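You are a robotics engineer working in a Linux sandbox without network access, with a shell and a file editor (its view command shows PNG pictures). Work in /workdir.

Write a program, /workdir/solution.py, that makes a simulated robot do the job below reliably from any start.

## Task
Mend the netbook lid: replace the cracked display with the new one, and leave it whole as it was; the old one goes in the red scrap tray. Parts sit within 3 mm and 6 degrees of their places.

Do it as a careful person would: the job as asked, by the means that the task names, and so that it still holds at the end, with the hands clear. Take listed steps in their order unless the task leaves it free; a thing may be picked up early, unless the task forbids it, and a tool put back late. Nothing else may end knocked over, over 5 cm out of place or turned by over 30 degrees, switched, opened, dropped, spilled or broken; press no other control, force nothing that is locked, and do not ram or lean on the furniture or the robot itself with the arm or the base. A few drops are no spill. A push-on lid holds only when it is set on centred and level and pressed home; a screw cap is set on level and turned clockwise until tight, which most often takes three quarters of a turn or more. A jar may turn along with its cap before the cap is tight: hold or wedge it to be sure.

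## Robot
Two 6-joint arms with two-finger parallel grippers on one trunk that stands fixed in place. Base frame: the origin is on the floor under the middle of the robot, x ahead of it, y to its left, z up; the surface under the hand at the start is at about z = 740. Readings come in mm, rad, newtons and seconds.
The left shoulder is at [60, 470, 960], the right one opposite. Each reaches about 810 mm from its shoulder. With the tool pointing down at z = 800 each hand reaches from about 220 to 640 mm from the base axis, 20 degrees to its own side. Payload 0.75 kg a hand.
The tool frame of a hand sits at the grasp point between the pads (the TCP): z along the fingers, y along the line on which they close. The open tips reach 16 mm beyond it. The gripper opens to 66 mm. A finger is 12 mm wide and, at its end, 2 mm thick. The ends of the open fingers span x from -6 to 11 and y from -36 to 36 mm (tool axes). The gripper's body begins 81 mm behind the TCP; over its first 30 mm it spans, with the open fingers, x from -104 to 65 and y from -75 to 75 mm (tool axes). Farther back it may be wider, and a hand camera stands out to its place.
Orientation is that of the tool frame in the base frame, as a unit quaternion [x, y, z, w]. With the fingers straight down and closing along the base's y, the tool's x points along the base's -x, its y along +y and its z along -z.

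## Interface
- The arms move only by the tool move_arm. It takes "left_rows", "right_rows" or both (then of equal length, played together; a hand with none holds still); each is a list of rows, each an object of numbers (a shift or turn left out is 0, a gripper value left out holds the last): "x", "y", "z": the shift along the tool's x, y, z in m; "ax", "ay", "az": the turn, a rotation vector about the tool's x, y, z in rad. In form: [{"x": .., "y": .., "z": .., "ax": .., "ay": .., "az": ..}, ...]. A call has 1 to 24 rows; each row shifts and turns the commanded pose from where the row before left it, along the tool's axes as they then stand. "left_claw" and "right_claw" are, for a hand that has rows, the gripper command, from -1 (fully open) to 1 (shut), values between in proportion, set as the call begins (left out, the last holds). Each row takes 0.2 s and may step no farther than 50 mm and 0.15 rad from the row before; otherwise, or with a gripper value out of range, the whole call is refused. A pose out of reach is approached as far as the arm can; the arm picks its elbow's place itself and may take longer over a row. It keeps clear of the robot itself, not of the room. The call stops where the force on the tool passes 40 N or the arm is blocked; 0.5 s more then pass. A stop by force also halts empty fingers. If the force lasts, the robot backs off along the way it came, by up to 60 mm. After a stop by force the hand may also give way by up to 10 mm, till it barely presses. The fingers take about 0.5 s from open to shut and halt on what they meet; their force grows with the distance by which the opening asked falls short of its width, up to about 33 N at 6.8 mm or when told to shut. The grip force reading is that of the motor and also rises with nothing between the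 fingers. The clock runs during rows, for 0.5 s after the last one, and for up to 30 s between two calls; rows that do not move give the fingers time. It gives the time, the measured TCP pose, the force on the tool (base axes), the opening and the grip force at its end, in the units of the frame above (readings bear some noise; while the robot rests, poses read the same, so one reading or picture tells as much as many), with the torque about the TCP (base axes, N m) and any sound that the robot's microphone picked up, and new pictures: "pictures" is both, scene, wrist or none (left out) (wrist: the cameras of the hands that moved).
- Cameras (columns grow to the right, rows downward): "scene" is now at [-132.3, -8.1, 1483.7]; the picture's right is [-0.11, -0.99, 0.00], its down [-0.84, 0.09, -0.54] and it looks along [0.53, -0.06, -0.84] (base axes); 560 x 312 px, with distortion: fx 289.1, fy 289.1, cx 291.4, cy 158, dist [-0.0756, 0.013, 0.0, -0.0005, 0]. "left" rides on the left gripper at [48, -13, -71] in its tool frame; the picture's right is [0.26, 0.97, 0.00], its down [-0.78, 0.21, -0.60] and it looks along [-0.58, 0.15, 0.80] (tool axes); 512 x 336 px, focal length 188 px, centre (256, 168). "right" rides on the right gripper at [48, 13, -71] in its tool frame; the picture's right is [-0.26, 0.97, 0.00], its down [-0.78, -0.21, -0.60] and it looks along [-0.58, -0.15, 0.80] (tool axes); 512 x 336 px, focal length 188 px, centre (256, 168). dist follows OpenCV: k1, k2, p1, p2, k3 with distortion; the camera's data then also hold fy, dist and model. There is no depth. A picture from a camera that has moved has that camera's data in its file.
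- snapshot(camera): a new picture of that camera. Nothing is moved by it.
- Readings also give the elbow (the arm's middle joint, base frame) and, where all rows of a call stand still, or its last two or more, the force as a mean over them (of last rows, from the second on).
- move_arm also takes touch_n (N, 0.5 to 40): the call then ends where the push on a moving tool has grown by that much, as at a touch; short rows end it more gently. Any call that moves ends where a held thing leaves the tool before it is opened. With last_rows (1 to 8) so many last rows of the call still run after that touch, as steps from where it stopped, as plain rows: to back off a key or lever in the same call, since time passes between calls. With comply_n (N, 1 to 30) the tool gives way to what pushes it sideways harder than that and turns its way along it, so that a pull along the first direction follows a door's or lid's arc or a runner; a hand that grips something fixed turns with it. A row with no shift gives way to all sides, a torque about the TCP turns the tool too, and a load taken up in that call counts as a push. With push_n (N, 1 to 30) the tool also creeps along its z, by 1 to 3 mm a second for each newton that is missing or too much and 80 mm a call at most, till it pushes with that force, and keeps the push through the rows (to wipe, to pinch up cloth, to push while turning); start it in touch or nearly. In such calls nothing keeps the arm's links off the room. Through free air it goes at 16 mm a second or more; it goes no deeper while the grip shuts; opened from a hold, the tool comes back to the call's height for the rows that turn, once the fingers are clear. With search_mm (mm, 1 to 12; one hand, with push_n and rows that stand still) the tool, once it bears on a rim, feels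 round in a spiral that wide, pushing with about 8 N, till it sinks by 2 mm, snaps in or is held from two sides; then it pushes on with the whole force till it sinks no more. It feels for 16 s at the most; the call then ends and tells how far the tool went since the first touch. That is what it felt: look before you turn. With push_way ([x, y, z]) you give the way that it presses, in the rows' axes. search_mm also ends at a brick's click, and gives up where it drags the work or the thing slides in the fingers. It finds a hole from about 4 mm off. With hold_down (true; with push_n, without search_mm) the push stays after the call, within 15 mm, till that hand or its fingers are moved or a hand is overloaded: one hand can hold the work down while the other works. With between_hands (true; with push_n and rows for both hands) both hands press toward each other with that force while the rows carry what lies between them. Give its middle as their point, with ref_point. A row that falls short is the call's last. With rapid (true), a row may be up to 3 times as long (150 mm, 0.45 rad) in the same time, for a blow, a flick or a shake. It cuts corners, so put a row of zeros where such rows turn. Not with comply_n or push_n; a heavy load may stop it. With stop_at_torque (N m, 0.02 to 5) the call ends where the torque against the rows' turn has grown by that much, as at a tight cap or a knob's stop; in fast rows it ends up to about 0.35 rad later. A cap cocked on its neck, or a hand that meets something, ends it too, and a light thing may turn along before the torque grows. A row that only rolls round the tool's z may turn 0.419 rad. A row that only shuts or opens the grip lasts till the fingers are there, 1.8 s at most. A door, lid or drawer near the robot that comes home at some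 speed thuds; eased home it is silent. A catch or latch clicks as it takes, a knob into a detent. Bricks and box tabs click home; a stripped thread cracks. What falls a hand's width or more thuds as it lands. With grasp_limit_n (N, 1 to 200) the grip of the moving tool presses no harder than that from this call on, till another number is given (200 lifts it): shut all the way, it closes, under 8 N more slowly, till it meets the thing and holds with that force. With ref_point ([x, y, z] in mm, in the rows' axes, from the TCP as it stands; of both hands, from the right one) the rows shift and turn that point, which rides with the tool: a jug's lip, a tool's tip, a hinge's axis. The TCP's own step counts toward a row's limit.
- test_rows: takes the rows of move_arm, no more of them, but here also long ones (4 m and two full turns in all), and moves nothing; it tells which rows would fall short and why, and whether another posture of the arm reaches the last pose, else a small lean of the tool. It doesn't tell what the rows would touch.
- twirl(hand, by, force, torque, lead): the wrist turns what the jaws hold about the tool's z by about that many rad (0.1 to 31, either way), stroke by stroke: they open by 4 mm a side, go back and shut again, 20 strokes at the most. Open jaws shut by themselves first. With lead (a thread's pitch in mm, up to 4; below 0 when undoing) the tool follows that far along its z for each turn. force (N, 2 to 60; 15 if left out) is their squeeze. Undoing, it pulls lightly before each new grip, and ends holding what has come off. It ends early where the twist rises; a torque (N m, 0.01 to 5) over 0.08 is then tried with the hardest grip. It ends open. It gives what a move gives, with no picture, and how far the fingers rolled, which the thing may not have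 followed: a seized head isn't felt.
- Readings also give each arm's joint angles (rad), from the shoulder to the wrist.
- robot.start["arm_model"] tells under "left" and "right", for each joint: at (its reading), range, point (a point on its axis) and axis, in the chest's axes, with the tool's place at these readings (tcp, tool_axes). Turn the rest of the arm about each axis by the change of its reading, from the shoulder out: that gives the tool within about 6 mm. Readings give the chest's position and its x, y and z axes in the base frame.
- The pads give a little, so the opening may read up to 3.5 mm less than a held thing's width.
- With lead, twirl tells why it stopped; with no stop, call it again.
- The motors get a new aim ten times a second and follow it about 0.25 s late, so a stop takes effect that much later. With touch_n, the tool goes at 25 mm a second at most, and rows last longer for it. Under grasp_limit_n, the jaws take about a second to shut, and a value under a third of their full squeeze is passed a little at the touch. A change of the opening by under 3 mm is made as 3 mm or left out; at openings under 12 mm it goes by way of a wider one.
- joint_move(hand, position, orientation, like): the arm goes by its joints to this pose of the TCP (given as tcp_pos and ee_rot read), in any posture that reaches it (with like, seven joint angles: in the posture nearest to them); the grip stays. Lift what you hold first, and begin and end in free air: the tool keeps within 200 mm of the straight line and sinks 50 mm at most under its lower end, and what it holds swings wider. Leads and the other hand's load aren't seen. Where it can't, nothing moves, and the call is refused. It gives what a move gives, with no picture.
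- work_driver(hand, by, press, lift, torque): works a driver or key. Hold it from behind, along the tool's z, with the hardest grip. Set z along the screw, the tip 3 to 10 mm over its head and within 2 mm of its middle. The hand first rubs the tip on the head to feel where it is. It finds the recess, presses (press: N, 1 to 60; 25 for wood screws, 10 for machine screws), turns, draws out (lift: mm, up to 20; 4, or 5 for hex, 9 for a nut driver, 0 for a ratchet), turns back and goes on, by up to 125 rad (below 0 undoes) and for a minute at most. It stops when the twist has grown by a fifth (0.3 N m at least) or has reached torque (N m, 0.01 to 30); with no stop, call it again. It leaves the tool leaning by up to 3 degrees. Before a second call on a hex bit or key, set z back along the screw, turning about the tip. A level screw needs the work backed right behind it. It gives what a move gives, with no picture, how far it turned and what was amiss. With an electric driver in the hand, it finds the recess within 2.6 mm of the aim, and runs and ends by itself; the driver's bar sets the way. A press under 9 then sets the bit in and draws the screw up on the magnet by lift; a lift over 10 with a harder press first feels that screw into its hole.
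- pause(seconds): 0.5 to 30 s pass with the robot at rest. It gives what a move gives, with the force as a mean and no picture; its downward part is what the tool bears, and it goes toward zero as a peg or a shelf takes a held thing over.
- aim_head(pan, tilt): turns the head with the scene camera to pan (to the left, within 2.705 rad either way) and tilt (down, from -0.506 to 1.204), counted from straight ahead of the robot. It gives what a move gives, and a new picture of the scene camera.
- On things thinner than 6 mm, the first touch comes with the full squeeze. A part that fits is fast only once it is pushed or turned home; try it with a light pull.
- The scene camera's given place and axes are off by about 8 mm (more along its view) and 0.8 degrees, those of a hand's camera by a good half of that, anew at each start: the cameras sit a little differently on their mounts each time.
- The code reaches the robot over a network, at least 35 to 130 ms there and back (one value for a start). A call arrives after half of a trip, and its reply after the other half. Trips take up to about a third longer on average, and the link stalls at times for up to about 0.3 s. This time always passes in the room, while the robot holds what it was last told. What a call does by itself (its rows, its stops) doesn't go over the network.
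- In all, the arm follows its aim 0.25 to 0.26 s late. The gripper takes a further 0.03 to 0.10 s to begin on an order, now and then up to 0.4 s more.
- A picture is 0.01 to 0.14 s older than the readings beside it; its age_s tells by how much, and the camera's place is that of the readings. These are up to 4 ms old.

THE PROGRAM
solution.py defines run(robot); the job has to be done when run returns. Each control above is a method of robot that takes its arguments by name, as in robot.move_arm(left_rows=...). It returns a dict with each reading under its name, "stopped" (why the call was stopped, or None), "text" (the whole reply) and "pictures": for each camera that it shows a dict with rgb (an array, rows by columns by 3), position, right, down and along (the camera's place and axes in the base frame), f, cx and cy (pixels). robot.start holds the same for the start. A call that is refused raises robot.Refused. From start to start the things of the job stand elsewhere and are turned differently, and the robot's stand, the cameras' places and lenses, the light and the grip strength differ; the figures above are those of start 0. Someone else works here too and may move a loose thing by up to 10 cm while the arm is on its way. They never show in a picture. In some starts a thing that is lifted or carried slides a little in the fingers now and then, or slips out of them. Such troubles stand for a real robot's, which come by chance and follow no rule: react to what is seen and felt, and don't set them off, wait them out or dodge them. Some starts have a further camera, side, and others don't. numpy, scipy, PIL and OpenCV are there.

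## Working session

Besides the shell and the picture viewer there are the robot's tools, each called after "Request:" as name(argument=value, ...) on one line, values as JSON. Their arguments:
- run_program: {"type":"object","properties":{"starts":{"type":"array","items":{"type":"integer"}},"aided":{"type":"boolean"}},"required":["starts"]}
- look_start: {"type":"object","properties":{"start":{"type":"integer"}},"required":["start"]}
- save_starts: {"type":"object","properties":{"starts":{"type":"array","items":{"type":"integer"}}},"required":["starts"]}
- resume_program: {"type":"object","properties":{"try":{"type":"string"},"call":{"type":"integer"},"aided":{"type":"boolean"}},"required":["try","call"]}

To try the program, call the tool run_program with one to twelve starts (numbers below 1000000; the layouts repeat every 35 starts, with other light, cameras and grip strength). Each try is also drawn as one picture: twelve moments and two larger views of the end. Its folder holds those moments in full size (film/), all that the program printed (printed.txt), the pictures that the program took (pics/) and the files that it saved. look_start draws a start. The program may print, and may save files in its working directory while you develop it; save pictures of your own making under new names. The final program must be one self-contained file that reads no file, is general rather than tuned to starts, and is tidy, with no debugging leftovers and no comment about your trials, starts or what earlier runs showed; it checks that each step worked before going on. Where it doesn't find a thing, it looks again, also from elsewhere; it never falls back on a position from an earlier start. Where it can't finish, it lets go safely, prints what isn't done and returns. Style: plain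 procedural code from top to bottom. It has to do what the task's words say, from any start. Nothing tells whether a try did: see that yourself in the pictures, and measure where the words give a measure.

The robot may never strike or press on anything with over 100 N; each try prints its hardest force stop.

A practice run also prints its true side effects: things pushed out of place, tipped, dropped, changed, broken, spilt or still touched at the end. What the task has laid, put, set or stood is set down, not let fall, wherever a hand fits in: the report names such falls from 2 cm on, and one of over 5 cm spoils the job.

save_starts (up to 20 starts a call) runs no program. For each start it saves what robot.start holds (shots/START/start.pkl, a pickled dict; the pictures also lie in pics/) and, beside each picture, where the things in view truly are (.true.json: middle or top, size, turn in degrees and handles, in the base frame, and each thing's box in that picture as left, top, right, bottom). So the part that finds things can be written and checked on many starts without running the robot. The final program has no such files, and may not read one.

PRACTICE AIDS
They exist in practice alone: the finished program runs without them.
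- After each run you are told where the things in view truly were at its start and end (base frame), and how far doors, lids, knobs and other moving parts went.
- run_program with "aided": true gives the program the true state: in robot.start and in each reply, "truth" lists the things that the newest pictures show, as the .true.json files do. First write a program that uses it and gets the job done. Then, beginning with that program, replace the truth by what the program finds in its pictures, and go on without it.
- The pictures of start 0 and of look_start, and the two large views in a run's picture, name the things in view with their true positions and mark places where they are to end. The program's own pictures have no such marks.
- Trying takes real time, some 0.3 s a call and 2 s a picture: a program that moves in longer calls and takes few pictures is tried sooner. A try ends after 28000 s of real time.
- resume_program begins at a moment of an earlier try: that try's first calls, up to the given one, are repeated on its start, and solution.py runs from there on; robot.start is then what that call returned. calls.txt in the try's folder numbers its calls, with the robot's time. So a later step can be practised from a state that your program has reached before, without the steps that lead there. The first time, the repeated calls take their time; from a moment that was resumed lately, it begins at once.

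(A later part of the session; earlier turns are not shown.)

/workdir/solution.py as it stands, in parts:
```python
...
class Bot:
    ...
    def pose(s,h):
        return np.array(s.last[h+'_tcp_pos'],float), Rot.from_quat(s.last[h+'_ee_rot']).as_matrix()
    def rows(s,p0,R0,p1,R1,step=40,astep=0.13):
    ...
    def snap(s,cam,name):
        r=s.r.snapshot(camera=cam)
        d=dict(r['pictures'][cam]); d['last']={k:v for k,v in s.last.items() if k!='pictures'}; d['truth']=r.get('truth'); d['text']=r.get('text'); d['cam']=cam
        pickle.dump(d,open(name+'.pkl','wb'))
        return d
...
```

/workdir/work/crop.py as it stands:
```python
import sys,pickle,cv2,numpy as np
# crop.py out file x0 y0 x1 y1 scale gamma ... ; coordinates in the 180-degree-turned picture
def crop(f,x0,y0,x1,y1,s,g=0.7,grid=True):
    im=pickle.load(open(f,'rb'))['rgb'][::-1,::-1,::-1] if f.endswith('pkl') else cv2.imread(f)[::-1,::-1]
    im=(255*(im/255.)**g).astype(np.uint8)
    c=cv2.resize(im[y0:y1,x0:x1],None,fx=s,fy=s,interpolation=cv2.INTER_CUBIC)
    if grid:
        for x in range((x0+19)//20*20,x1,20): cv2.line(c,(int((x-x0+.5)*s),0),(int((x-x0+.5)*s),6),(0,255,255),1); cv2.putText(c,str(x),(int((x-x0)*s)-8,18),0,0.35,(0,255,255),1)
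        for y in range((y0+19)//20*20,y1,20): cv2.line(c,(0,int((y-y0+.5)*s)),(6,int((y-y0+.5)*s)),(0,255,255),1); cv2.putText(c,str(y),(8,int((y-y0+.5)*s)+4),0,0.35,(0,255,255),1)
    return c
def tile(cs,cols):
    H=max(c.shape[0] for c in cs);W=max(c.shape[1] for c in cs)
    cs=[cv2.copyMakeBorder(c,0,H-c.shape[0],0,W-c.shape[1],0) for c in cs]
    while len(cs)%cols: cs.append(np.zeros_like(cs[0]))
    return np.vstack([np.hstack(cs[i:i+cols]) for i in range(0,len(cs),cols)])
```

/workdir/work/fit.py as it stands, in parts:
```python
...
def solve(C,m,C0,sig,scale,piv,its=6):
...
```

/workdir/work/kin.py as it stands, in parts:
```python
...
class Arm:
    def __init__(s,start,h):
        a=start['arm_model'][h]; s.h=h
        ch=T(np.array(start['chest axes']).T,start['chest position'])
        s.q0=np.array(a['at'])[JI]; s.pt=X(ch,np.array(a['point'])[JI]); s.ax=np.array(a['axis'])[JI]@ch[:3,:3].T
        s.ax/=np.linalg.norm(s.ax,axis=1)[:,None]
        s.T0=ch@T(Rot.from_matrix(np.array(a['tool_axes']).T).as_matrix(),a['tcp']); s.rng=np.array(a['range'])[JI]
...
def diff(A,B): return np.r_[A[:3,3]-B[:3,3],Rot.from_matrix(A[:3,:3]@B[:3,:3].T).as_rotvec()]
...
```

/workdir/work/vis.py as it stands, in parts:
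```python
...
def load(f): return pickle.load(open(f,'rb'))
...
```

```bash
mkdir -p /workdir/work/src; cd /workdir/work/src; cat > 00_head.py <<'EOF'
"""Replace the cracked display of the netbook lid.

Lengths are in mm and angles in rad, unless a name says degrees. Work is done in the
lid's frame: its origin lies on the kit board under the middle of the lid, x points away
from the hinges, y toward the scrap tray and z up.
"""
from types import SimpleNamespace

import cv2
import numpy as np
from scipy.ndimage import map_coordinates
from scipy.optimize import least_squares
from scipy.spatial.transform import Rotation


class Unfinished(Exception):
    """A step could not be done."""


EOF
cat > 10_geom.py <<'EOF'
# ---------------------------------------------------------------- geometry

def frame(rot=np.eye(3), pos=(0, 0, 0)):
    out = np.eye(4)
    out[:3, :3] = rot
    out[:3, 3] = pos
    return out


def shift(x=0.0, y=0.0, z=0.0):
    return frame(pos=(x, y, z))


def turn(axis, degrees):
    return frame(Rotation.from_euler(axis, degrees, degrees=True).as_matrix())


def inverse(pose):
    return frame(pose[:3, :3].T, -pose[:3, :3].T @ pose[:3, 3])


def carry(pose, points):
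    return np.asarray(points, float) @ pose[:3, :3].T + pose[:3, 3]


def offset(pose, base):
    """Shift and rotation vector that take base to pose, in the common frame."""
    spin = Rotation.from_matrix(pose[:3, :3] @ base[:3, :3].T).as_rotvec()
    return np.r_[pose[:3, 3] - base[:3, 3], spin]


def nudged(pose, step):
    return frame(Rotation.from_rotvec(step[3:]).as_matrix() @ pose[:3, :3], pose[:3, 3] + step[:3])


def yaw_of(pose):
    return np.degrees(np.arctan2(pose[1, 0], pose[0, 0]))


def tilt_of(pose):
    return np.degrees(np.arccos(np.clip(abs(pose[2, 2]), 0, 1)))


def spread(mm, degrees):
    """Six standard deviations from those of the shift and of the turn."""
    return np.r_[np.broadcast_to(mm, 3), np.radians(np.broadcast_to(degrees, 3))]


EOF
cat > 20_arm.py <<'EOF'
# ---------------------------------------------------------------- arm model

JOINTS = [0, 1, 3, 4, 5, 6]
FRICTION = np.radians([0.24, 0.72, 0.5, 0.05, 0.25, 0.55])   # half the dead band of each joint
SAG = np.radians([0.0, 0.4, 0.0, 0.0, 0.2, 0.0])
FULL_GAP = 66.0
TIP = np.array([3.0, 0.0, 16.0])                             # middle of the fingertips, tool frame
BOARD_HEIGHT = 745.0
WANDER = spread(0.7, 0.2)                                    # pose error that no joint offset explains


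def new_arm(robot, side):
    """An arm's chain, its newest readings, and what is known of its errors.

    The state holds six joint offsets, the lid's place in the base frame, and a small
    pose error that lasts only while the hand stays near.
    """
    start = robot.start
    model = start["arm_model"][side]
    chest = frame(np.array(start["chest axes"]).T, start["chest position"])
    axes = np.array(model["axis"])[JOINTS] @ chest[:3, :3].T
    tool = Rotation.from_matrix(np.array(model["tool_axes"]).T).as_matrix()
    arm = SimpleNamespace(
        robot=robot, side=side, sign=1 if side == "left" else -1,
        zero=np.array(model["at"])[JOINTS], limits=np.array(model["range"])[JOINTS],
        pivots=carry(chest, np.array(model["point"])[JOINTS]),
        axes=axes / np.linalg.norm(axes, axis=1)[:, None],
        home=chest @ frame(tool, model["tcp"]),
        state=np.r_[np.zeros(8), BOARD_HEIGHT, np.zeros(6)],
        doubt=np.diag(np.r_[np.radians([3, 1.2, 1.5, 4, 3, 3]), 30, 30, 3, WANDER] ** 2),
        lag=np.zeros(6), joints=None, mount=None, load=[])
    take_reading(arm, start)
    return arm


def chain(arm, joints):
    """Tool pose in the base frame at these joint angles, and its Jacobian."""
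    pose, axes, pivots = np.eye(4), [], []
    spins = Rotation.from_rotvec(arm.axes * (joints - arm.zero)[:, None]).as_matrix()
    for axis, pivot, spin in zip(arm.axes, arm.pivots, spins):
        axes.append(pose[:3, :3] @ axis)
        pivots.append(carry(pose, pivot))
        pose = pose @ frame(spin, pivot - spin @ pivot)
    pose = pose @ arm.home
    return pose, np.r_[np.cross(axes, pose[:3, 3] - pivots).T, np.transpose(axes)]


def solve_joints(arm, pose, guess):
    """Joint angles near guess for a tool pose in the base frame, or None."""
    joints = np.array(guess, float)
    for _ in range(40):
        now, jacobian = chain(arm, joints)
        error = offset(pose, now)
        if np.abs(error * [1, 1, 1, 200, 200, 200]).max() < 0.01:
            return joints
        step = np.linalg.lstsq(jacobian, error, rcond=None)[0]
        joints += step / max(1, np.abs(step).max() / 0.3)
    return None


def take_reading(arm, reply):
    side = arm.side
    joints = np.array(reply[side + "_joint angles"])[JOINTS]
    pose, jacobian = chain(arm, joints)
    error = np.array(reply[side + "_tcp_pos"]) - pose[:3, 3]
    slope = jacobian[:3]
    joints += slope.T @ np.linalg.solve(slope @ slope.T + 1e4 * np.eye(3), error)
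    if arm.joints is not None:
        moved = offset(chain(arm, joints)[0], chain(arm, arm.joints)[0])
        keep = np.exp(-np.linalg.norm(moved * [1, 1, 1, 200, 200, 200]) / 80 - 0.01)
        fade = np.r_[np.ones(9), np.full(6, keep)]
        arm.state = arm.state * fade
        arm.doubt = arm.doubt * np.outer(fade, fade) + np.diag(np.r_[np.zeros(9), WANDER ** 2 * (1 - keep ** 2)])
    arm.joints = joints
    arm.gap = reply[side + "_finger_gap"]
    arm.force = np.array(reply[side + "_contact_force"])


def tool_model(arm, state):
    """Tool pose in the lid's frame for a state, and its derivative by that state."""
    pose, jacobian = chain(arm, arm.joints + state[:6])
    pose = nudged(shift(*-state[6:9]) @ pose, state[9:])
    return pose, np.c_[jacobian, np.r_[-np.eye(3), np.zeros((3, 3))], np.eye(6)]


def tool_pose(arm):
    return tool_model(arm, arm.state)[0]


def joints_for(arm, pose, margin=0.0):
    """Motor readings that put the tool at a pose of the lid's frame, or None if it is out of reach."""
    wanted = shift(*arm.state[6:9]) @ nudged(pose, -arm.state[9:])
    out = wanted[:3, 3] - 200 * wanted[:3, 2] - arm.pivots[1]
    if np.linalg.norm(out) > 602 - margin:
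        return None
    waist = -arm.sign * np.arctan2(out[1], out[0])
    across = wanted[:3, 1]
    roll = waist - arm.sign * np.arctan2(across[0], across[1])
    joints = solve_joints(arm, wanted, [waist, 0.4, 1.4, 0.0, 1.3, (roll + np.pi) % (2 * np.pi) - np.pi])
    if joints is None:
        return None
    joints -= arm.state[:6]
    inside = (joints > arm.limits[:, 0] + 0.06) & (joints < arm.limits[:, 1] - 0.06)
    return joints if inside.all() else None


def hand_at(point, yaw=0.0, lean=0.0, heading=0.0):
    """Tool pose with the fingertips at point. They point down, leaning by some degrees toward heading.

    At yaw 0 the fingers close along y and the camera looks along x.
    """
    leaning = turn("z", heading) @ turn("y", -lean) @ turn("z", -heading)
    return shift(*point) @ leaning @ turn("z", yaw) @ turn("y", 180) @ shift(*-TIP)


def bearing(arm, point):
    """Direction in degrees from the arm's shoulder to a point."""
    out = np.asarray(point)[:2] + arm.state[6:8] - arm.pivots[1][:2]
    return np.degrees(np.arctan2(out[1], out[0]))


def reaching(arm, point, yaw=0.0, margin=25.0):
    """The most upright tool pose at point that leaves the elbow some bend, or None."""
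    for lean in range(0, 50, 2):
        pose = hand_at(point, yaw, lean, bearing(arm, point))
        if joints_for(arm, pose, margin) is not None:
            return pose
    return None


EOF
cat > 30_motion.py <<'EOF'
# ---------------------------------------------------------------- motion

def row_between(before, after):
    local = inverse(before) @ after
    values = np.r_[local[:3, 3] / 1000, Rotation.from_matrix(local[:3, :3]).as_rotvec()]
    return dict(zip(("x", "y", "z", "ax", "ay", "az"), map(float, values)))


def rows_to(arm, aim, stride, count=1):
    """Rows that take the arm's command straight to the joint angles aim."""
    first = chain(arm, arm.joints + arm.lag - SAG)[0]
    way = offset(chain(arm, aim - SAG)[0], first)
    count = max(count, int(np.ceil(max(np.linalg.norm(way[:3]) / stride,
                                       np.linalg.norm(way[3:]) / min(0.13, stride / 150)))))
    poses = [nudged(first, way * i / count) for i in range(count + 1)]
    return [row_between(a, b) for a, b in zip(poses, poses[1:])]


def command(aims, stride=40.0, gap=None, rest=0, **options):
    """Send each (arm, commanded joint angles) of aims there together; gives the last reply."""
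    count = max(len(rows_to(arm, aim, stride)) for arm, aim in aims)
    rows = {arm.side + "_rows": rows_to(arm, aim, stride, count) + [{"x": 0.0}] * rest for arm, aim in aims}
    if gap is not None:
        options.update({arm.side + "_claw": 1 - 2 * gap / FULL_GAP for arm, _ in aims})
    for first in range(0, count + rest, 24):
        reply = aims[0][0].robot.move_arm(**{key: part[first:first + 24] for key, part in rows.items()}, **options)
        if reply["stopped"]:
            break
    for arm, aim in aims:
        take_reading(arm, reply)
        arm.lag = np.zeros(6) if reply["stopped"] else aim - arm.joints
    return reply


def aim_for(arm, pose):
    """Commanded joint angles that bring the tool to pose, with each joint's friction allowed for."""
    joints = joints_for(arm, pose)
    if joints is None:
        raise Unfinished("the %s arm cannot reach %s" % (arm.side, pose[:3, 3].round()))
    need = joints - arm.joints
    push = np.clip(need / np.radians(0.06), -1, 1)
    return joints + push * FRICTION + (1 - np.abs(push)) * arm.lag * 0.5


def move_all(goals, stride=40.0, gap=None, within=None, tries=6):
    """Move each (arm, pose) of goals through free air; with within, correct till the tips are that near."""
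    for _ in range(tries if within else 1):
        reply = command([(arm, aim_for(arm, pose)) for arm, pose in goals], stride, gap, rest=1)
        for arm, _ in goals:
            arm.lag = np.clip(arm.lag, -FRICTION, FRICTION)
        if reply["stopped"]:
            return False
        if within and all(miss(arm, pose) < within for arm, pose in goals):
            break
    return True


def move(arm, pose, stride=40.0, gap=None, within=None):
    return move_all([(arm, pose)], stride, gap, within)


def miss(arm, pose):
    error = offset(tool_pose(arm) @ shift(*TIP), pose @ shift(*TIP))
    return np.linalg.norm(error * [1, 1, 1, 40, 40, 40])


def set_gap(arms, gap):
    return command([(arm, arm.joints + arm.lag) for arm in arms], gap=gap, rest=3)


EOF
cat > 40_vision.py <<'EOF'
# ---------------------------------------------------------------- pictures and edge fitting

# Corners of two convex pieces that cover a finger; y counts outward from its pad.
FINGER_HULLS = (
    np.array([(-1.8, 0, 16), (7.9, 0, 16), (7.9, 2.1, 16), (-1.8, 2.1, 16),
              (-23, 6, -44), (-23, 28, -44), (14.6, 3, -16), (14.6, 16, -16)]),
    np.array([(14, 4, -16), (14, 16, -16), (20, 5, -26), (20, 20, -26), (22, 5, -36), (22, 23, -36),
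              (15, 6, -75), (15, 27, -75), (-30, 8, -75), (-30, 32, -75), (-23, 6, -44)]))
# What changes across an edge, going outward: weights of the grey, blue and red channel.
ANY, TO_LIGHT, TO_DARK = (0, 0, 0), (1, 0, 0), (-1, 0, 0)
TO_BLUE, FROM_BLUE, FROM_RED = (0, 1, 0), (0, -1, 0), (0, 0, -1)


def project(view, camera, points):
    local = (np.asarray(points, float) - camera[:3, 3]) @ camera[:3, :3]
    return local[..., :2] / np.maximum(local[..., 2:], 1e-3) * view.focal + view.centre, local[..., 2]


def blocked(view, pixels):
    """Whether pixels lie outside the picture or behind the fingers."""
    height, width = view.mask.shape
    cols = np.clip(np.round(pixels[..., 0]), 0, width - 1).astype(int)
    rows = np.clip(np.round(pixels[..., 1]), 0, height - 1).astype(int)
    return view.mask[rows, cols]


def values_at(image, pixels):
    return map_coordinates(image, [pixels[..., 1], pixels[..., 0]], order=1, mode="nearest")


def cover_hull(view, mask, camera, points):
    pixels = np.clip(project(view, camera, points)[0], -5000, 5000)
    cv2.fillConvexPoly(mask, cv2.convexHull(pixels.round().astype(np.int32)), 1)


def finger_mask(view, mount, gap, grow):
    mask = np.zeros(view.rgb.shape[:2], np.uint8)
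    for sign in (1, -1):
        for hull in FINGER_HULLS:
            cover_hull(view, mask, mount, (hull + [0, gap / 2, 0]) * [1, sign, 1])
    mask[[0, -1]] = mask[:, [0, -1]] = 1
    return cv2.dilate(mask, np.ones((2 * grow + 1,) * 2, np.uint8)) > 0


def make_view(arm, picture):
    """A hand camera's picture as grey, blue and red channels, with the fingers masked out."""
    smooth = cv2.GaussianBlur(np.asarray(picture["rgb"], np.float32), (0, 0), 0.7)
    red, green, blue = smooth.transpose(2, 0, 1)
    total = red + green + blue + 40
    view = SimpleNamespace(
        rgb=smooth, focal=picture["f"], centre=np.array([picture["cx"], picture["cy"]]) - 0.5, gap=arm.gap,
        channels=(np.sqrt(smooth.mean(2) + 5) * 20, (blue - red) / total * 500, (red - green) / total * 250))
    view.mask = finger_mask(view, arm.mount, arm.gap, 3)
    view.camera = tool_pose(arm) @ arm.mount
    return view


def snapshot(arm):
    return make_view(arm, arm.robot.snapshot(camera=arm.side)["pictures"][arm.side])


def hidden(eye, points, solids):
    """Whether each point is hidden from eye by one of solids, a list of (pose, boxes)."""
    out = np.zeros(len(points), bool)
    for pose, boxes in solids:
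        boxes, back = np.array(boxes, float), inverse(pose)
        start = carry(back, points)[:, None]
        way = carry(back, eye) - start + 1e-9
        low, high = (boxes[:, 0::2] + 0.2 - start) / way, (boxes[:, 1::2] - 0.2 - start) / way
        enter, leave = np.minimum(low, high).max(2), np.maximum(low, high).min(2)
        out |= ((enter < leave) & (leave > 0) & (enter < 1)).any(1)
    return out


def edge_samples(view, camera, edges, solids):
    """Visible points along edges, about 5 pixels apart, with the picture's normal at each."""
    table = np.array(edges, float)
    along = np.linspace(0, 1, 80)
    lines = table[:, None, 0] + (table[:, 1] - table[:, 0])[:, None] * along[:, None]
    pixels, depth = project(view, camera, lines)
    inside = (depth > 15) & (np.abs(pixels - view.centre) < view.centre + 20).all(2)
    length = np.linalg.norm(np.diff(pixels, axis=1), axis=2) * (inside[:, 1:] & inside[:, :-1])
    length = np.c_[np.zeros(len(table)), length.cumsum(1)]
    which, share = [], []
    for index in np.flatnonzero(length[:, -1] > 5):
        span = length[index, -1] - 3
        count = max(1, int(span / 5))
        share += list(np.interp(1.5 + (np.arange(count) + 0.5) * span / count, length[index], along))
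        which += [index] * count
    which = np.array(which, int)
    points = table[which, 0] + (table[which, 1] - table[which, 0]) * np.array(share)[:, None]
    pixels = project(view, camera, points)[0]
    seen = ~blocked(view, pixels) & ~hidden(camera[:3, 3], points, solids)
    which, points, pixels = which[seen], points[seen], pixels[seen]
    tangent = project(view, camera, points + (table[which, 1] - table[which, 0]) * 1e-3)[0] - pixels
    normal = tangent[:, ::-1] * [-1, 1] / np.linalg.norm(tangent, axis=1)[:, None]
    outward = project(view, camera, points + table[which, 3] * 0.1)[0] - pixels
    normal *= np.where((outward * normal).sum(1) < 0, -1, 1)[:, None]
    return SimpleNamespace(which=which, points=points, pixels=pixels, normal=normal, kind=table[which, 2])


def edge_strength(view, samples, reach):
    """Offsets along the samples' normals, and how well the picture's slope there fits each sample's kind."""
    steps = np.arange(-reach - 1.5, reach + 1.6, 0.5)
    line = samples.pixels[:, None] + samples.normal[:, None] * steps[:, None]
    tangent = samples.normal[:, None, ::-1] * [-1, 1]
    slopes = []
    for channel in view.channels:
        profile = sum(values_at(channel, line + tangent * side) for side in (-2, 0, 2)) / 3
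        slopes.append((profile[:, 4:] - profile[:, :-4]) / 2)
    slopes = np.stack(slopes, 2)
    strength = np.where(samples.kind.any(1)[:, None], (slopes * samples.kind[:, None]).sum(2),
                        np.sqrt(slopes ** 2 @ [1, 0.3, 0.3]))
    return steps[2:-2], strength * ~blocked(view, line[:, 2:-2])


def match_edges(view, camera, edges, solids, reach):
    """Edge samples, each with the place where the picture shows it (found) and a weight."""
    samples = edge_samples(view, camera, edges, solids)
    steps, strength = edge_strength(view, samples, reach)
    left, middle, right = strength[:, :-2], strength[:, 1:-1], strength[:, 2:]
    peaks = middle * ((middle >= right) & (middle > left) & (middle > 2.5) & (left != 0) & (right != 0))
    best = (np.sqrt(np.abs(peaks)) * np.exp(-(steps[1:-1] / reach) ** 2)).argmax(1)
    pick = np.arange(len(best)), best
    fine = (left[pick] - right[pick]) / (2 * (left[pick] - 2 * middle[pick] + right[pick]) - 1e-9)
    samples.found = samples.pixels + samples.normal * (steps[1:-1][best] + 0.5 * np.clip(fine, -1, 1))[:, None]
    samples.weight = np.clip(peaks[pick] / 8, 0, 1)
    return samples


def edge_errors(view, camera, points, samples, reach):
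    """Errors in pixels of points against their samples, their slopes by the points, and robust weights."""
    local = (points - camera[:3, 3]) @ camera[:3, :3]
    depth = np.maximum(local[:, 2:], 1)
    error = ((local[:, :2] / depth * view.focal + view.centre - samples.found) * samples.normal).sum(1)
    slope = np.c_[samples.normal, -(samples.normal * local[:, :2]).sum(1) / depth[:, 0]] * view.focal / depth
    scale = max(0.7, reach / 3)
    return error, slope @ camera[:3, :3].T, samples.weight / (1 + (error / scale) ** 2) ** 2 / (2 * scale) ** 2


def agreement(error, samples):
    return (np.abs(error) < 1.2) & (samples.weight > 0)


def fit_pose(views, shape, guess, deviation, reaches, solids=(), start=None):
    """Fit the pose of a shape to views.

    shape(eye) gives its edges and boxes; deviation tells how far the pose may lie from guess.
    Gives the pose, the share of its visible edges that the pictures confirm, and their number.
    """
    pose = guess if start is None else start
    for reach in reaches:
        matches = []
        for view in views:
            camera = inverse(pose) @ view.camera
            edges, boxes = shape(camera[:3, 3])
            around = [(np.eye(4), boxes)] + [(inverse(pose) @ place, more) for place, more in solids]
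            matches.append(match_edges(view, camera, edges, around, reach))
        for _ in range(4):
            normal_matrix = np.diag(1 / deviation ** 2)
            gradient = offset(pose, guess) / deviation ** 2
            good = []
            for view, samples in zip(views, matches):
                points = carry(pose, samples.points)
                error, slope, weight = edge_errors(view, view.camera, points, samples, reach)
                jacobian = np.c_[slope, np.cross(points - pose[:3, 3], slope)]
                normal_matrix += jacobian.T @ (jacobian * weight[:, None])
                gradient += jacobian.T @ (weight * error)
                good += list(agreement(error, samples))
            pose = nudged(pose, -np.linalg.solve(normal_matrix, gradient))
    return pose, sum(good) / max(1, len(good)), sum(good)


def ring(box, kind, level=5, trim=0.0):
    """The four edges of a box's top (level 5) or bottom (level 4)."""
    x0, x1, y0, y1 = box[:4]
    z = box[level]
    return [((x0, y0 + trim, z), (x0, y1 - trim, z), kind, (-1, 0, 0)),
            ((x1, y0 + trim, z), (x1, y1 - trim, z), kind, (1, 0, 0)),
            ((x0 + trim, y0, z), (x1 - trim, y0, z), kind, (0, -1, 0)),
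            ((x0 + trim, y1, z), (x1 - trim, y1, z), kind, (0, 1, 0))]


def facing(box, eye):
    return eye[0] < box[0], eye[0] > box[1], eye[1] < box[2], eye[1] > box[3]


def outline(box, eye, kind, trim=0.0):
    """The level edges of a box that border on its background, seen from eye."""
    pairs = zip(ring(box, kind, 5, trim), ring(box, kind, 4, trim), facing(box, eye))
    return [bottom if near else top for top, bottom, near in pairs]


def creases(box, eye, kind=ANY):
    """The top edges of a box between its top and a side that eye sees."""
    return [edge for edge, near in zip(ring(box, kind), facing(box, eye)) if near]


def uprights(box, eye, kind=ANY):
    """The upright edges of a box that border on its background."""
    near = facing(box, eye)
    return [((box[i], box[j], box[4]), (box[i], box[j], box[5]), kind, (2 * i - 1, 2 * j - 5, 0))
            for i in (0, 1) for j in (2, 3) if near[i] != near[j]]


EOF
cat > 50_shapes.py <<'EOF'
# ---------------------------------------------------------------- the kit's shapes

# Boxes are (x0, x1, y0, y1, z0, z1).
BOARD = (-205, 135, -440, 440, -5, 0)
PLATE = (-113, 113, -148, 148, 4.1, 6.1)
SHELL = (-92.9, 92.9, -132.8, 132.8, 6.1, 14.3)
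BEZEL = (-93, 93, -132.8, 132.8, 14.3, 24.5)
WINDOW = (-53.4, 74.3, -112, 112, 14.3, 24.5)
TRAY = (-90, 90, -135.5, 135.5, 4, 21.7)
TRAY_PLACE = shift(-107, 300)
COVER = (-7.5, 7.5, -15, 15, -17, 0)
COVER_LIP = (-7.5, 16.3, -15, 15, -2, 0)
COVER_SEATS = {1: shift(-101.8, 92, 27.2), -1: shift(-101.8, -92, 27.2)}


def frame_boxes(outer, inner):
    x0, x1, y0, y1, z0, z1 = outer
    return [(x0, inner[0], y0, y1, z0, z1), (inner[1], x1, y0, y1, z0, z1),
            (x0, x1, y0, inner[2], z0, z1), (x0, x1, inner[3], y1, z0, z1)]


def tray_shape(eye):
    return outline(TRAY, eye, FROM_RED, 12), [(-88, 88, -133, 133, 4, 21.7)]


def bezel_shape(eye):
    return ring(BEZEL, ANY) + ring(WINDOW, ANY) + uprights(BEZEL, eye), frame_boxes(BEZEL, WINDOW)


def cover_shape(eye):
    edges = ring(COVER_LIP, ANY) + uprights(COVER, eye)
    return edges, [COVER, COVER_LIP]


def placed(pose, shape, eye):
    """A shape's edges in the frame in which it has this pose, and its solid."""
    edges, boxes = shape(carry(inverse(pose), eye))
    edges = [(carry(pose, a), carry(pose, b), kind, pose[:3, :3] @ out) for a, b, kind, out in edges]
    return edges, (pose, boxes)


def fixed_scene(kit, eye, rough):
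    """Edges that stand fast in the lid's frame, and all that can hide them."""
    edges = outline(PLATE, eye, TO_BLUE) + ring(BOARD, FROM_BLUE)
    solids = [(np.eye(4), [PLATE, SHELL])]
    if not rough:
        edges += [edge for edge, near in zip(ring(SHELL, TO_LIGHT, 4), facing(SHELL, eye)) if near]
    for name, part in kit.items():
        if part.pose is not None:
            more, solid = placed(part.pose, part.shape, eye)
            solids.append(solid)
            if part.fast and (name == "tray" or not rough):
                edges += more
    return edges, solids


def new_kit():
    def part(shape, pose):
        return SimpleNamespace(shape=shape, pose=pose, fast=True)
    return {"tray": part(tray_shape, TRAY_PLACE), "bezel": part(bezel_shape, np.eye(4)),
            "left cover": part(cover_shape, COVER_SEATS[1]), "right cover": part(cover_shape, COVER_SEATS[-1])}


EOF
cat > 60_calib.py <<'EOF'
# ---------------------------------------------------------------- finding the hands and the lid

def given_mount(start, side):
    picture = start["pictures"][side]
    tool = Rotation.from_quat(start[side + "_ee_rot"]).as_matrix()
    axes = np.array([picture["right"], picture["down"], picture["along"]]).T
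    camera = frame(Rotation.from_matrix(axes).as_matrix(), picture["position"])
    return inverse(frame(tool, start[side + "_tcp_pos"])) @ camera


def finger_edges(gap):
    """The three straight lines of each finger's outline, in the tool frame."""
    edges = []
    for sign in (1, -1):
        for a, b, out in (((-2.5, 0.2, 14), (-17.9, 4.4, -29), (-1, -1, 0)),
                          ((-0.8, 0, 16), (6.9, 0, 16), (0, -1, 1)),
                          ((8.3, 2.9, 14), (14.2, 14.9, -14), (1, 1, 0))):
            ends = (np.array([a, b]) + [0, gap / 2, 0]) * [1, sign, 1]
            edges.append((ends[0], ends[1], TO_LIGHT, np.array(out) * [1, sign, 1]))
    return edges


def fit_mount(views, given):
    """Where the camera sits on the hand, from the fingers' outlines; and the share of them confirmed."""
    for view in views:
        view.mask = np.zeros_like(view.mask)
    grid = np.stack(np.meshgrid(*[np.arange(-14, 14.1, 1.75)] * 3), -1).reshape(-1, 1, 3)
    score = 0
    for view in views:
        samples = edge_samples(view, given, finger_edges(view.gap), [])
        pixels = project(view, given, samples.points[::2] - grid)[0]
        across = samples.normal[::2] * 3
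        contrast = values_at(view.channels[0], pixels + across) - values_at(view.channels[0], pixels - across)
        score = score + np.clip(contrast, -10, 40).mean(1)
    step = np.r_[grid[score.argmax(), 0], 0, 0, 0]
    for reach in (6, 4, 3, 2, 2):
        matches = [match_edges(view, nudged(given, step), finger_edges(view.gap), [], reach) for view in views]

        def errors(step):
            parts = [edge_errors(view, nudged(given, step), samples.points, samples, reach)[0] * samples.weight
                     for view, samples in zip(views, matches)]
            return np.r_[np.concatenate(parts), step / spread(5, 0.35)]
        fit = least_squares(errors, step, loss="soft_l1", f_scale=0.5, x_scale=spread(1, 0.3))
        step = fit.x
    weights = np.concatenate([samples.weight for samples in matches])
    return nudged(given, step), np.mean((np.abs(fit.fun[:-6]) < 1) & (weights > 0.3))


def search_board(arm, view):
    """The lid's rough place and turn in the base frame from the blue board and the red tray, with a score."""
    x, y = (grid.ravel() for grid in np.meshgrid(np.arange(-240, 180, 16.0), np.arange(-500, 500, 16.0)))

    def within(box, x, y):
        return (x > box[0]) & (x < box[1]) & (y > box[2]) & (y < box[3])
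    tray = within(TRAY, x - TRAY_PLACE[0, 3], y - TRAY_PLACE[1, 3])
    blue = within(BOARD, x, y) & ~within(PLATE, x, y) & ~tray
    known = ~((y < -190) & (y > -460) & (x < 70) & (x > -205))
    points = np.c_[x, y, np.where(blue, 0, 10)][known]
    camera = chain(arm, arm.joints)[0] @ arm.mount
    images = [cv2.GaussianBlur(channel, (0, 0), 3) for channel in view.channels[1:]]
    seen = ~view.mask
    low, high = np.percentile(images[0][seen], [45, 97])
    images = [np.clip((images[0] - low) / (high - low + 1e-6), 0, 1) - 0.5, np.clip(images[1] / 60, 0, 1) - 0.5]
    labels = [np.where(blue, 1.0, -0.5)[known], np.where(tray, 1.0, -0.3)[known]]

    def best_of(xs, ys, yaws):
        results = []
        places = np.array([(px, py, BOARD_HEIGHT) for px in xs for py in ys])
        for yaw in yaws:
            pixels, depth = project(view, camera, carry(turn("z", yaw), points) + places[:, None])
            weight = (depth > 50) & ~blocked(view, pixels)
            cols, rows = (pixels * weight[..., None]).round().astype(int).transpose(2, 0, 1)
            total = sum((image[rows, cols] * label * weight).sum(1) for image, label in zip(images, labels))
            score = total / (weight.sum(1) + 300)
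            results.append((score.max(), *places[score.argmax(), :2], yaw))
        return max(results)
    _, x0, y0, yaw = best_of(np.arange(330, 680, 25), np.arange(-300, 301, 25), range(-24, 25, 6))
    near = np.arange(-24, 25, 6)
    score, x0, y0, yaw = best_of(x0 + near, y0 + near, yaw + np.arange(-6, 7, 2))
    return shift(x0, y0, BOARD_HEIGHT) @ turn("z", yaw), score


def assume_lid(arm, place):
    """Start the arm's state from a place of the lid in the base frame; its turn goes into the waist's offset."""
    spin = turn("z", -yaw_of(place))[:3, :3]
    arm.state[0] = arm.sign * np.radians(yaw_of(place))
    arm.state[6:9] = spin @ (place[:3, 3] - arm.pivots[1]) + arm.pivots[1]


def correct(arm, kit, view, stages=((4, False), (2.5, False), (2, False)), least=0.5):
    """Refine the arm's state from the fixed edges in view; gives the share of edges confirmed."""
    state, information = arm.state.copy(), np.linalg.inv(arm.doubt)
    for reach, rough in stages:
        camera = tool_model(arm, state)[0] @ arm.mount
        samples = match_edges(view, camera, *fixed_scene(kit, camera[:3, 3], rough), reach)
        for _ in range(4):
            tool, by_state = tool_model(arm, state)
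            error, slope, weight = edge_errors(view, tool @ arm.mount, samples.points, samples, reach)
            jacobian = -np.c_[slope, np.cross(samples.points - tool[:3, 3], slope)] @ by_state
            total = information + jacobian.T @ (jacobian * weight[:, None])
            state -= np.linalg.solve(total, information @ (state - arm.state) + jacobian.T @ (weight * error))
    good = agreement(error, samples)
    share = good.sum() / max(len(good), 40)
    if share >= least:
        arm.state, arm.doubt = state, np.linalg.inv(total)
    view.camera = tool_pose(arm) @ arm.mount
    view.share = share
    return share


def look(arm, kit):
    """A new picture, with the hand's place corrected by it."""
    view = snapshot(arm)
    if correct(arm, kit, view) < 0.5:
        correct(arm, kit, view, ((9, True), (6, True), (4, False), (2.5, False), (2, False)))
    return view


def find_lid(arm, kit):
    """Look down from high up till the board is found, then take the arm's first bearings."""
    prior = arm.state.copy()
    for x, y, lean in ((330, 230, 8), (300, 330, 14), (360, 160, 0), (260, 200, 20)):
        arm.state = prior.copy()
        move(arm, hand_at((x, arm.sign * y, 270), -arm.sign * 20, lean, -arm.sign * 20), gap=0)
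        view = snapshot(arm)
        place, score = search_board(arm, view)
        assume_lid(arm, place)
        stages = ((20, True), (14, True), (9, True), (6, True), (4, True), (3, False), (2, False))
        if correct(arm, kit, view, stages, 0.55) >= 0.55:
            return
    raise Unfinished("the lid was not found")


def find_mount(arm, given):
    """Calibrate the hand camera against the fingers, with the bare table behind them."""
    for x, y, yaw in ((-150, 510, 50), (-60, 500, 30), (-170, 540, 80)):
        move(arm, hand_at((x, arm.sign * y, 130), arm.sign * yaw), gap=FULL_GAP)
        move(arm, hand_at((x, arm.sign * y, 85), arm.sign * yaw, -15, arm.sign * yaw))
        views = [snapshot(arm)]
        set_gap([arm], FULL_GAP / 2)
        views.append(snapshot(arm))
        mount, share = fit_mount(views, given)
        if share > 0.75:
            arm.mount = mount
            return
    raise Unfinished("the %s fingers were not seen clearly" % arm.side)


def survey(arm, kit):
    """Learn the arm's joint offsets from views of the lid, coming lower and turning the wrist."""
    s = arm.sign
    for point, yaw, lean in (((-130, 170, 200), -35, 5), ((-60, 190, 150), -75, 10), ((-140, 110, 120), -10, 5),
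                             ((-20, 170, 90), -100, 15), ((-120, 130, 70), -45, 0), ((-30, 130, 65), 0, 0)):
        point = np.array(point) * [1, s, 1]
        pose = hand_at(point, s * yaw, lean, bearing(arm, point))
        if joints_for(arm, pose, 15) is None:
            pose = reaching(arm, point, s * yaw)
        move(arm, pose, gap=FULL_GAP)
        view = snapshot(arm)
        correct(arm, kit, view, ((12, True), (7, True), (4, False), (2.5, False), (2, False)))


def park(arm):
    move(arm, hand_at(np.array([330, arm.sign * 400, 230]) - np.r_[arm.state[6:8], 0]))


def take_bearings(arm, kit):
    given = given_mount(arm.robot.start, arm.side)
    arm.mount = given
    doubt = arm.doubt.copy()
    find_lid(arm, kit)
    find_mount(arm, given)
    arm.doubt = doubt
    survey(arm, kit)
    park(arm)


EOF
cat > ../dev.py <<'EOF'
# ---- development hooks
import pickle, copy, os, time
np.set_printoptions(suppress=True, linewidth=170, precision=2)
DEV = SimpleNamespace(calls=0, n=0, kit=None, verbose=False, log=[])
class Spy:
    def __init__(s, r): s._r = r; s.start = r.start; s.Refused = r.Refused
    def __getattr__(s, name):
        f = getattr(s._r, name)
        def g(**kw):
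            out = f(**kw); DEV.calls += 1; DEV.last = out
            if name != 'snapshot':
                DEV.log.append((DEV.calls, name, kw, {k: v for k, v in out.items() if k not in ('pictures', 'text')}))
                extra = [l for l in out['text'].split('\n') if any(w in l.lower() for w in ('sound', 'click', 'thud', 'crack', 'heard', 'left the', 'stopped'))]
                if out['stopped'] or extra: print('   #%d' % DEV.calls, 'stopped:', out['stopped'], extra)
            return out
        return g
def bare(arm): return SimpleNamespace(**{k: copy.deepcopy(v) for k, v in vars(arm).items() if k != 'robot'})
def kitstate(kit): return {k: {a: (b.__name__ if callable(b) else b) for a, b in vars(p).items()} for k, p in kit.items()} if kit else None
def snapshot(arm, tag=''):
    r = arm.robot.snapshot(camera=arm.side); pic = r['pictures'][arm.side]
    DEV.n += 1; DEV.truth = r.get('truth')
    pickle.dump(dict(pic=pic, rgb=pic['rgb'], arm=bare(arm), kit=kitstate(DEV.kit), truth=r.get('truth'), call=DEV.calls), open('v%04d%s.pkl' % (DEV.calls, arm.side[0]), 'wb'))
    return make_view(arm, pic)
def truth(name=None):
    return [(t['name'], t.get('centre'), t['yaw'], t.get('tilt')) for t in DEV.truth or [] if 'yaw' in t and (name is None or name in t['name'])]
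def show(arm, tag=''):
    p = tool_pose(arm) @ shift(*TIP)
    print('#%d' % DEV.calls, tag, arm.side[0], 'tip', p[:3, 3], 'z', p[:3, 2], 'F', arm.force, 'gap', arm.gap, 'lag', np.degrees(arm.lag))
def checkpoint(name, arms, kit):
    pickle.dump(dict(arms=[bare(a) for a in arms], kit=kitstate(kit), calls=DEV.calls), open('cp_%s.pkl' % name, 'wb')); print('checkpoint', name, 'call', DEV.calls)
def restore(robot, path):
    d = pickle.load(open(path, 'rb')); DEV.calls = d['calls']
    for a in d['arms']: a.robot = robot
    kit = {k: SimpleNamespace(**{a: (globals()[b] if a == 'shape' else b) for a, b in p.items()}) for k, p in d['kit'].items()}
    DEV.kit = kit
    return d['arms'], kit
def flush(): pickle.dump(DEV.log, open('log.pkl', 'wb'))
_correct = correct
def correct(arm, kit, view, *a, **k):
    p0 = tool_pose(arm); s = _correct(arm, kit, view, *a, **k); e = offset(tool_pose(arm), p0)
    if DEV.verbose or s < 0.6: print('   #%d correct' % DEV.calls, arm.side[0], round(s, 2), e[:3], np.degrees(e[3:]))
    return s
EOF
cat > ../mk.sh <<'EOF'
#!/bin/bash
# mk.sh test_file : library + hooks + test into solution.py
cd /workdir/work
cat src/*.py > core.py
cat core.py dev.py "$1" > ../solution.py
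python3 -m py_compile ../solution.py
EOF
chmod +x ../mk.sh; cd ..; cat > t1.py <<'EOF'
def run(robot):
    robot = Spy(robot); DEV.verbose = True
    print(os.getcwd(), os.path.exists('/workdir/work/t1.py'))
    arms = [new_arm(robot, s) for s in ('left', 'right')]; kit = DEV.kit = new_kit()
    move_all([(a, hand_at((300, a.sign * 400, 270))) for a in arms])
    for arm in arms:
        take_bearings(arm, kit)
        print(arm.side, np.degrees(arm.state[:6]), arm.state[6:9], 'mount', offset(arm.mount, given_mount(robot.start, arm.side)) * [1,1,1,57,57,57])
    checkpoint('cal', arms, kit)
    arm = arms[0]; rng = np.random.default_rng(0)
    for i in range(8):
        goal = reaching(arm, np.array([-100, 92, 50]) + rng.normal(size=3) * (8 if i < 4 else 1.5))
        out = []
        for k in range(4):
            move(arm, goal); out.append(offset(tool_pose(arm), goal)[:3])
        print(np.array(out).round(1).tolist())
    flush()
EOF
./mk.sh t1.py
```

```text
(no output)
```

Request:
run_program(starts=[0,2], aided=true)

```text
start 0: the program ran to its end; ended at 92 s after 73 calls; force stops 0; side effects: none; picture: runs/007_start0/film.png
truly, at the start (base frame, mm): new display middle [402.0, -381.0, 759.0], turned -109.0 degrees; black bezel middle [493.0, 0.0, 764.0], turned -90.0 degrees; grey hinge cover middle [396.0, 92.0, 764.0], turned -90.0 degrees; grey hinge cover middle [396.0, -92.0, 764.0], turned -90.0 degrees; cracked display middle [497.0, 0.0, 760.0], turned -90.0 degrees; lid scrap top [386.0, 300.0, 749.0], turned -90.0 degrees; blue kit board middle [458.0, 0.0, 746.0], turned -90.0 degrees; netbook lid middle [493.0, 0.0, 757.0], turned -90.0 degrees; red scrap tray middle [386.0, 300.0, 756.0], turned -90.0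 degrees
truly, at the end (base frame, mm): new display middle [402.0, -381.0, 759.0], turned -109.0 degrees; black bezel middle [493.0, 0.0, 764.0], turned -90.0 degrees; grey hinge cover middle [396.0, 92.0, 764.0], turned -90.0 degrees; grey hinge cover middle [396.0, -92.0, 764.0], turned -90.0 degrees; cracked display middle [497.0, 0.0, 760.0], turned -90.0 degrees; lid scrap top [386.0, 300.0, 749.0], turned -90.0 degrees; blue kit board middle [458.0, 0.0, 746.0], turned -90.0 degrees; netbook lid middle [493.0, 0.0, 757.0], turned -90.0 degrees; red scrap tray middle [386.0, 300.0, 756.0], turned -90.0 degrees; lid leaflet middle [744.0, -9.0, 873.0], turned -89.0 degrees; grey tray middle [738.0, 375.0, 760.0], turned -90.0 degrees
/workdir/runs/007_start0 True
   #3 correct l 0.91 [  1.46 -20.34  -2.64] [ 2.52 -2.46 -0.86]
   #10 correct l 0.77 [15.96 -2.45  2.62] [1.14 2.87 0.52]
   #12 correct l 0.68 [-2.5   2.55 -0.71] [ 0.26 -0.42 -0.3 ]
   #14 correct l 0.8 [-3.53  1.96 -0.32] [-0.37 -0.04  0.6 ]
   #16 correct l 0.62 [-1.81  1.86 -1.02] [-0.04  0.03 -0.5 ]
   #18 correct l 0.72 [-0.9   1.32  0.75] [ 0.12  0.25 -0.3 ]
   #20 correct l 0.85 [-0.79  3.49 -0.58] [-0.13  0.02  0.35]
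left [ 1.05  1.83 -0.52 -2.42  1.3  -1.18] [483.44   5.73 736.14] mount [ 1.72 -2.49  1.08 -0.03 -0.01  0.3 ]
   #23 correct r 0.83 [-11.17   9.71  -4.68] [-0.18  0.52 -4.09]
   #30 correct r 0.69 [10.32  4.79  5.  ] [-1.15  2.14 -0.01]
   #32 correct r 0.55 [-2.09 -3.67 -0.19] [-0.38 -0.24  0.07]
   #34 correct r 0.74 [-2.02 -1.58 -0.22] [ 0.3   0.12 -0.85]
   #36 correct r 0.41 [0. 0. 0.] [0. 0. 0.]
   #38 correct r 0.53 [-1.36 -1.53 -0.33] [-0.04  0.05 -0.12]
   #40 correct r 0.32 [0. 0. 0.] [0. 0. 0.]
right [0.7  0.5  0.3  0.88 1.98 0.92] [476.43  -3.07 740.04] mount [-1.55  0.07  4.85  0.49  0.03 -0.24]
checkpoint cal call 41
[[1.4, 4.4, 1.5], [0.0, 0.4, -2.1], [-1.3, -0.4, -1.9], [-1.5, 0.4, -1.5]]
[[0.9, -2.7, 1.0], [-0.7, -0.8, -0.5], [-1.0, -0.4, 0.7], [-0.6, -1.3, -0.4]]
[[1.5, 1.2, 0.5], [0.7, 2.8, -1.0], [0.2, -0.7, -0.0], [-1.5, -1.1, -0.4]]
[[-0.5, 0.4, -2.9], [-0.2, 0.4, -0.3], [0.1, -0.2, 1.1], [0.5, 0.3, -0.0]]
[[1.2, -1.4, 1.7], [-0.0, -0.3, -0.6], [-1.1, 1.5, 0.2], [1.2, -0.9, 0.1]]
[[-1.2, -0.8, 0.4], [-0.2, 0.3, 1.6], [0.0, 1.3, -0.7], [2.7, -1.4, 1.8]]
[[-0.9, 0.1, -1.6], [0.1, -0.4, 1.2], [0.7, -0.6, 1.2], [0.0, 0.8, 0.6]]
[[0.2, 1.3, 0.2], [0.7, 0.7, 0.6], [-0.4, 1.4, -1.3], [0.1, 0.7, -0.1]]

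start 2: the program ran to its end; ended at 92 s after 73 calls; force stops 0; side effects: none; picture: runs/007_start2/film.png
truly, at the start (base frame, mm): new display middle [415.0, -220.0, 757.0], turned 178.0 degrees; black bezel middle [493.0, 100.0, 764.0], turned -90.0 degrees; grey hinge cover middle [396.0, 192.0, 764.0], turned -90.0 degrees; grey hinge cover middle [396.0, 8.0, 764.0], turned -90.0 degrees; cracked display middle [497.0, 100.0, 760.0], turned -90.0 degrees; lid scrap top [386.0, 400.0, 749.0], turned -90.0 degrees; blue kit board middle [458.0, 100.0, 746.0], turned -90.0 degrees; netbook lid middle [493.0, 100.0, 757.0], turned -90.0 degrees; red scrap tray middle [386.0, 400.0, 756.0], turned -90.0 degrees
truly, at the end (base frame, mm): new display middle [415.0, -220.0, 757.0], turned 178.0 degrees; black bezel middle [493.0, 100.0, 764.0], turned -90.0 degrees; grey hinge cover middle [396.0, 192.0, 764.0], turned -90.0 degrees; grey hinge cover middle [396.0, 8.0, 764.0], turned -90.0 degrees; cracked display middle [497.0, 100.0, 760.0], turned -90.0 degrees; lid scrap top [386.0, 400.0, 749.0], turned -90.0 degrees; blue kit board middle [458.0, 100.0, 746.0], turned -90.0 degrees; netbook lid middle [493.0, 100.0, 757.0], turned -90.0 degrees; red scrap tray middle [386.0, 400.0, 756.0], turned -90.0 degrees; lid leaflet middle [744.0, 88.0, 873.0], turned -91.0 degrees; grey tray middle [738.0, 475.0, 760.0], turned -90.0 degrees
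/workdir/runs/007_start2 True
   #3 correct l 0.97 [ -7.35 -16.13   1.87] [ 2.41 -2.54 -1.38]
   #10 correct l 0.72 [11.69 -6.61 -0.82] [ 1.47  1.99 -0.13]
   #12 correct l 0.63 [-2.38  3.84 -1.38] [ 0.44 -0.45 -0.15]
   #14 correct l 0.78 [-1.25  2.39 -0.05] [-0.28  0.35  0.69]
   #16 correct l 0.61 [-2.11  1.39 -0.16] [ 0.13 -0.03 -0.24]
   #18 correct l 0.64 [-1.25  1.22  0.85] [ 0.03  0.17 -0.15]
   #20 correct l 0.77 [-0.41  2.26 -0.71] [-0.1   0.11  0.41]
left [ 0.54  1.4   0.13 -3.34  0.72 -2.55] [486.05 112.04 736.41] mount [ 3.84  0.28 -2.39  0.11  0.03 -0.2 ]
   #23 correct r 0.89 [ -1.17 -29.39  -0.8 ] [ 1.79  0.84 -0.84]
   #30 correct r 0.81 [1.59 3.45 2.52] [-0.42 -0.11  0.  ]
   #32 correct r 0.87 [1.47 2.92 0.82] [ 0.07  0.4  -0.14]
   #34 correct r 0.89 [-0.18 -0.29 -0.57] [-0.1  -0.2   0.16]
   #36 correct r 0.82 [ 0.67 -0.2   0.32] [ 0.02  0.25 -0.11]
   #38 correct r 0.93 [ 0.16  0.11 -0.39] [ 0.04 -0.08  0.01]
   #40 correct r 0.82 [ 0.38  1.69 -0.11] [ 0.1  -0.09  0.05]
right [-0.64 -0.57  0.42  1.52  0.06  2.05] [494.23 101.69 745.6 ] mount [ 8.29 -0.04 -0.28 -0.2  -0.04  0.08]
checkpoint cal call 41
[[-1.4, 0.1, -3.7], [-1.4, -0.2, -1.7], [0.3, 1.4, -0.5], [0.8, 1.1, -0.1]]
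[[-1.0, 0.4, -1.8], [-0.1, -1.0, -0.4], [0.9, -0.5, 0.2], [0.2, 0.2, -0.9]]
[[0.8, 1.2, -0.6], [-0.4, 1.8, -0.4], [1.4, -1.0, 0.5], [-1.9, 2.0, -1.2]]
[[-1.3, 0.7, -0.0], [0.1, -0.4, -0.8], [-0.9, 1.3, -0.2], [-1.0, 1.4, -0.7]]
[[1.0, -1.8, -0.9], [1.4, -0.4, -0.3], [-1.0, 1.9, 0.5], [-0.5, -1.1, -0.1]]
[[-0.7, -1.8, -0.5], [-0.2, -0.6, 0.3], [-0.5, 0.1, -0.2], [0.0, 1.3, -0.3]]
[[0.0, 0.9, 0.3], [0.9, 1.8, -1.1], [1.0, 0.0, 1.1], [0.5, 0.2, -0.3]]
[[0.3, 0.5, -0.2], [0.3, 0.3, 0.3], [-0.4, -0.4, 0.2], [0.6, -0.4, -0.7]]
```

```bash
cd /workdir/work; cat > off.py <<'EOF'
import pickle, glob, copy, sys, os
import core
from core import *
from crop import tile
np.set_printoptions(suppress=True, linewidth=170, precision=2)
def load(f): return pickle.load(open(f,'rb'))
def kit_of(d):
    return {k: SimpleNamespace(**{a: (getattr(core,b) if a == 'shape' else b) for a, b in p.items()}) for k, p in d['kit'].items()}
def getv(f):
    d=load(f); arm=d['arm']; return arm, kit_of(d), make_view(arm,d['pic']), d
def canvas(view,scale=2,gamma=0.65,raw=None):
    im=(255*(np.clip(view.rgb if raw is None else raw,0,255)[:,:,::-1]/255.)**gamma).astype(np.uint8)
    return cv2.resize(im,None,fx=scale,fy=scale,interpolation=cv2.INTER_CUBIC)
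def over(im,view,edges,solids,scale=2,col=(0,255,0),cam=None):
    s=edge_samples(view,view.camera if cam is None else cam,edges,solids)
    for u in (s.pixels+.5)*scale: cv2.circle(im,(int(u[0]*8),int(u[1]*8)),9,col,-1,cv2.LINE_AA,3)
    return im
def scene(view,kit,scale=2,raw=None,gamma=.65):
    im=canvas(view,scale,gamma,raw); e,so=fixed_scene(kit,view.camera[:3,3],False); over(im,view,e,so,scale)
    for n,p in kit.items():
        if p.pose is not None and not p.fast: over(im,view,placed(p.pose,p.shape,view.camera[:3,3])[0],so,scale,(0,255,255))
    return im
def flip(im,text=None):
    im=im[::-1,::-1].copy()
    if text: cv2.putText(im,text,(4,16),0,0.5,(0,255,255),1)
    return im
def dg(e): return np.r_[e[:3],np.degrees(e[3:])]
EOF
python3 -c "
from off import *
R='../runs/007_start0/'
ims=[]
arm,kit,v,d=getv(R+'v0003l.pkl'); place,sc=search_board(arm,v); print(place[:3,3],yaw_of(place),sc); assume_lid(arm,place); v.camera=tool_pose(arm)@arm.mount
ims.append(flip(scene(v,kit,1.5)))
correct(arm,kit,v,((20, True), (14, True), (9, True), (6, True), (4, True), (3, False), (2, False))); print(np.degrees(arm.state[:6]),arm.state[6:9])
ims.append(flip(scene(v,kit,1.5)))
for n in (10,16):
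    arm,kit,v,d=getv(R+'v%04dl.pkl'%n); correct(arm,kit,v,((12, True), (7, True), (4, False), (2.5, False), (2, False))); ims.append(flip(scene(v,kit,1.5))); print(np.degrees(arm.state[:6]),arm.state[6:], np.sqrt(np.diag(arm.doubt))[6:9])
cv2.imwrite('a.png',tile(ims,2))
"
```

```text
[505. -12. 745.] 2.0 0.3088204615869787
[ 2.69  0.33  0.27 -3.58 -0.48  0.32] [492.85  -2.52 745.34]
[ 2.26  0.14  0.09 -2.38  2.75  0.12] [468.92   6.45 744.62   0.01  -0.     0.04   0.     0.    -0.  ] [10.13 10.46  2.87]
[ 1.33  1.2  -0.03 -2.5   1.38 -0.87] [480.22   6.65 738.97  -0.93   0.63  -0.46  -0.     0.    -0.01] [2.4  3.07 2.32]
```

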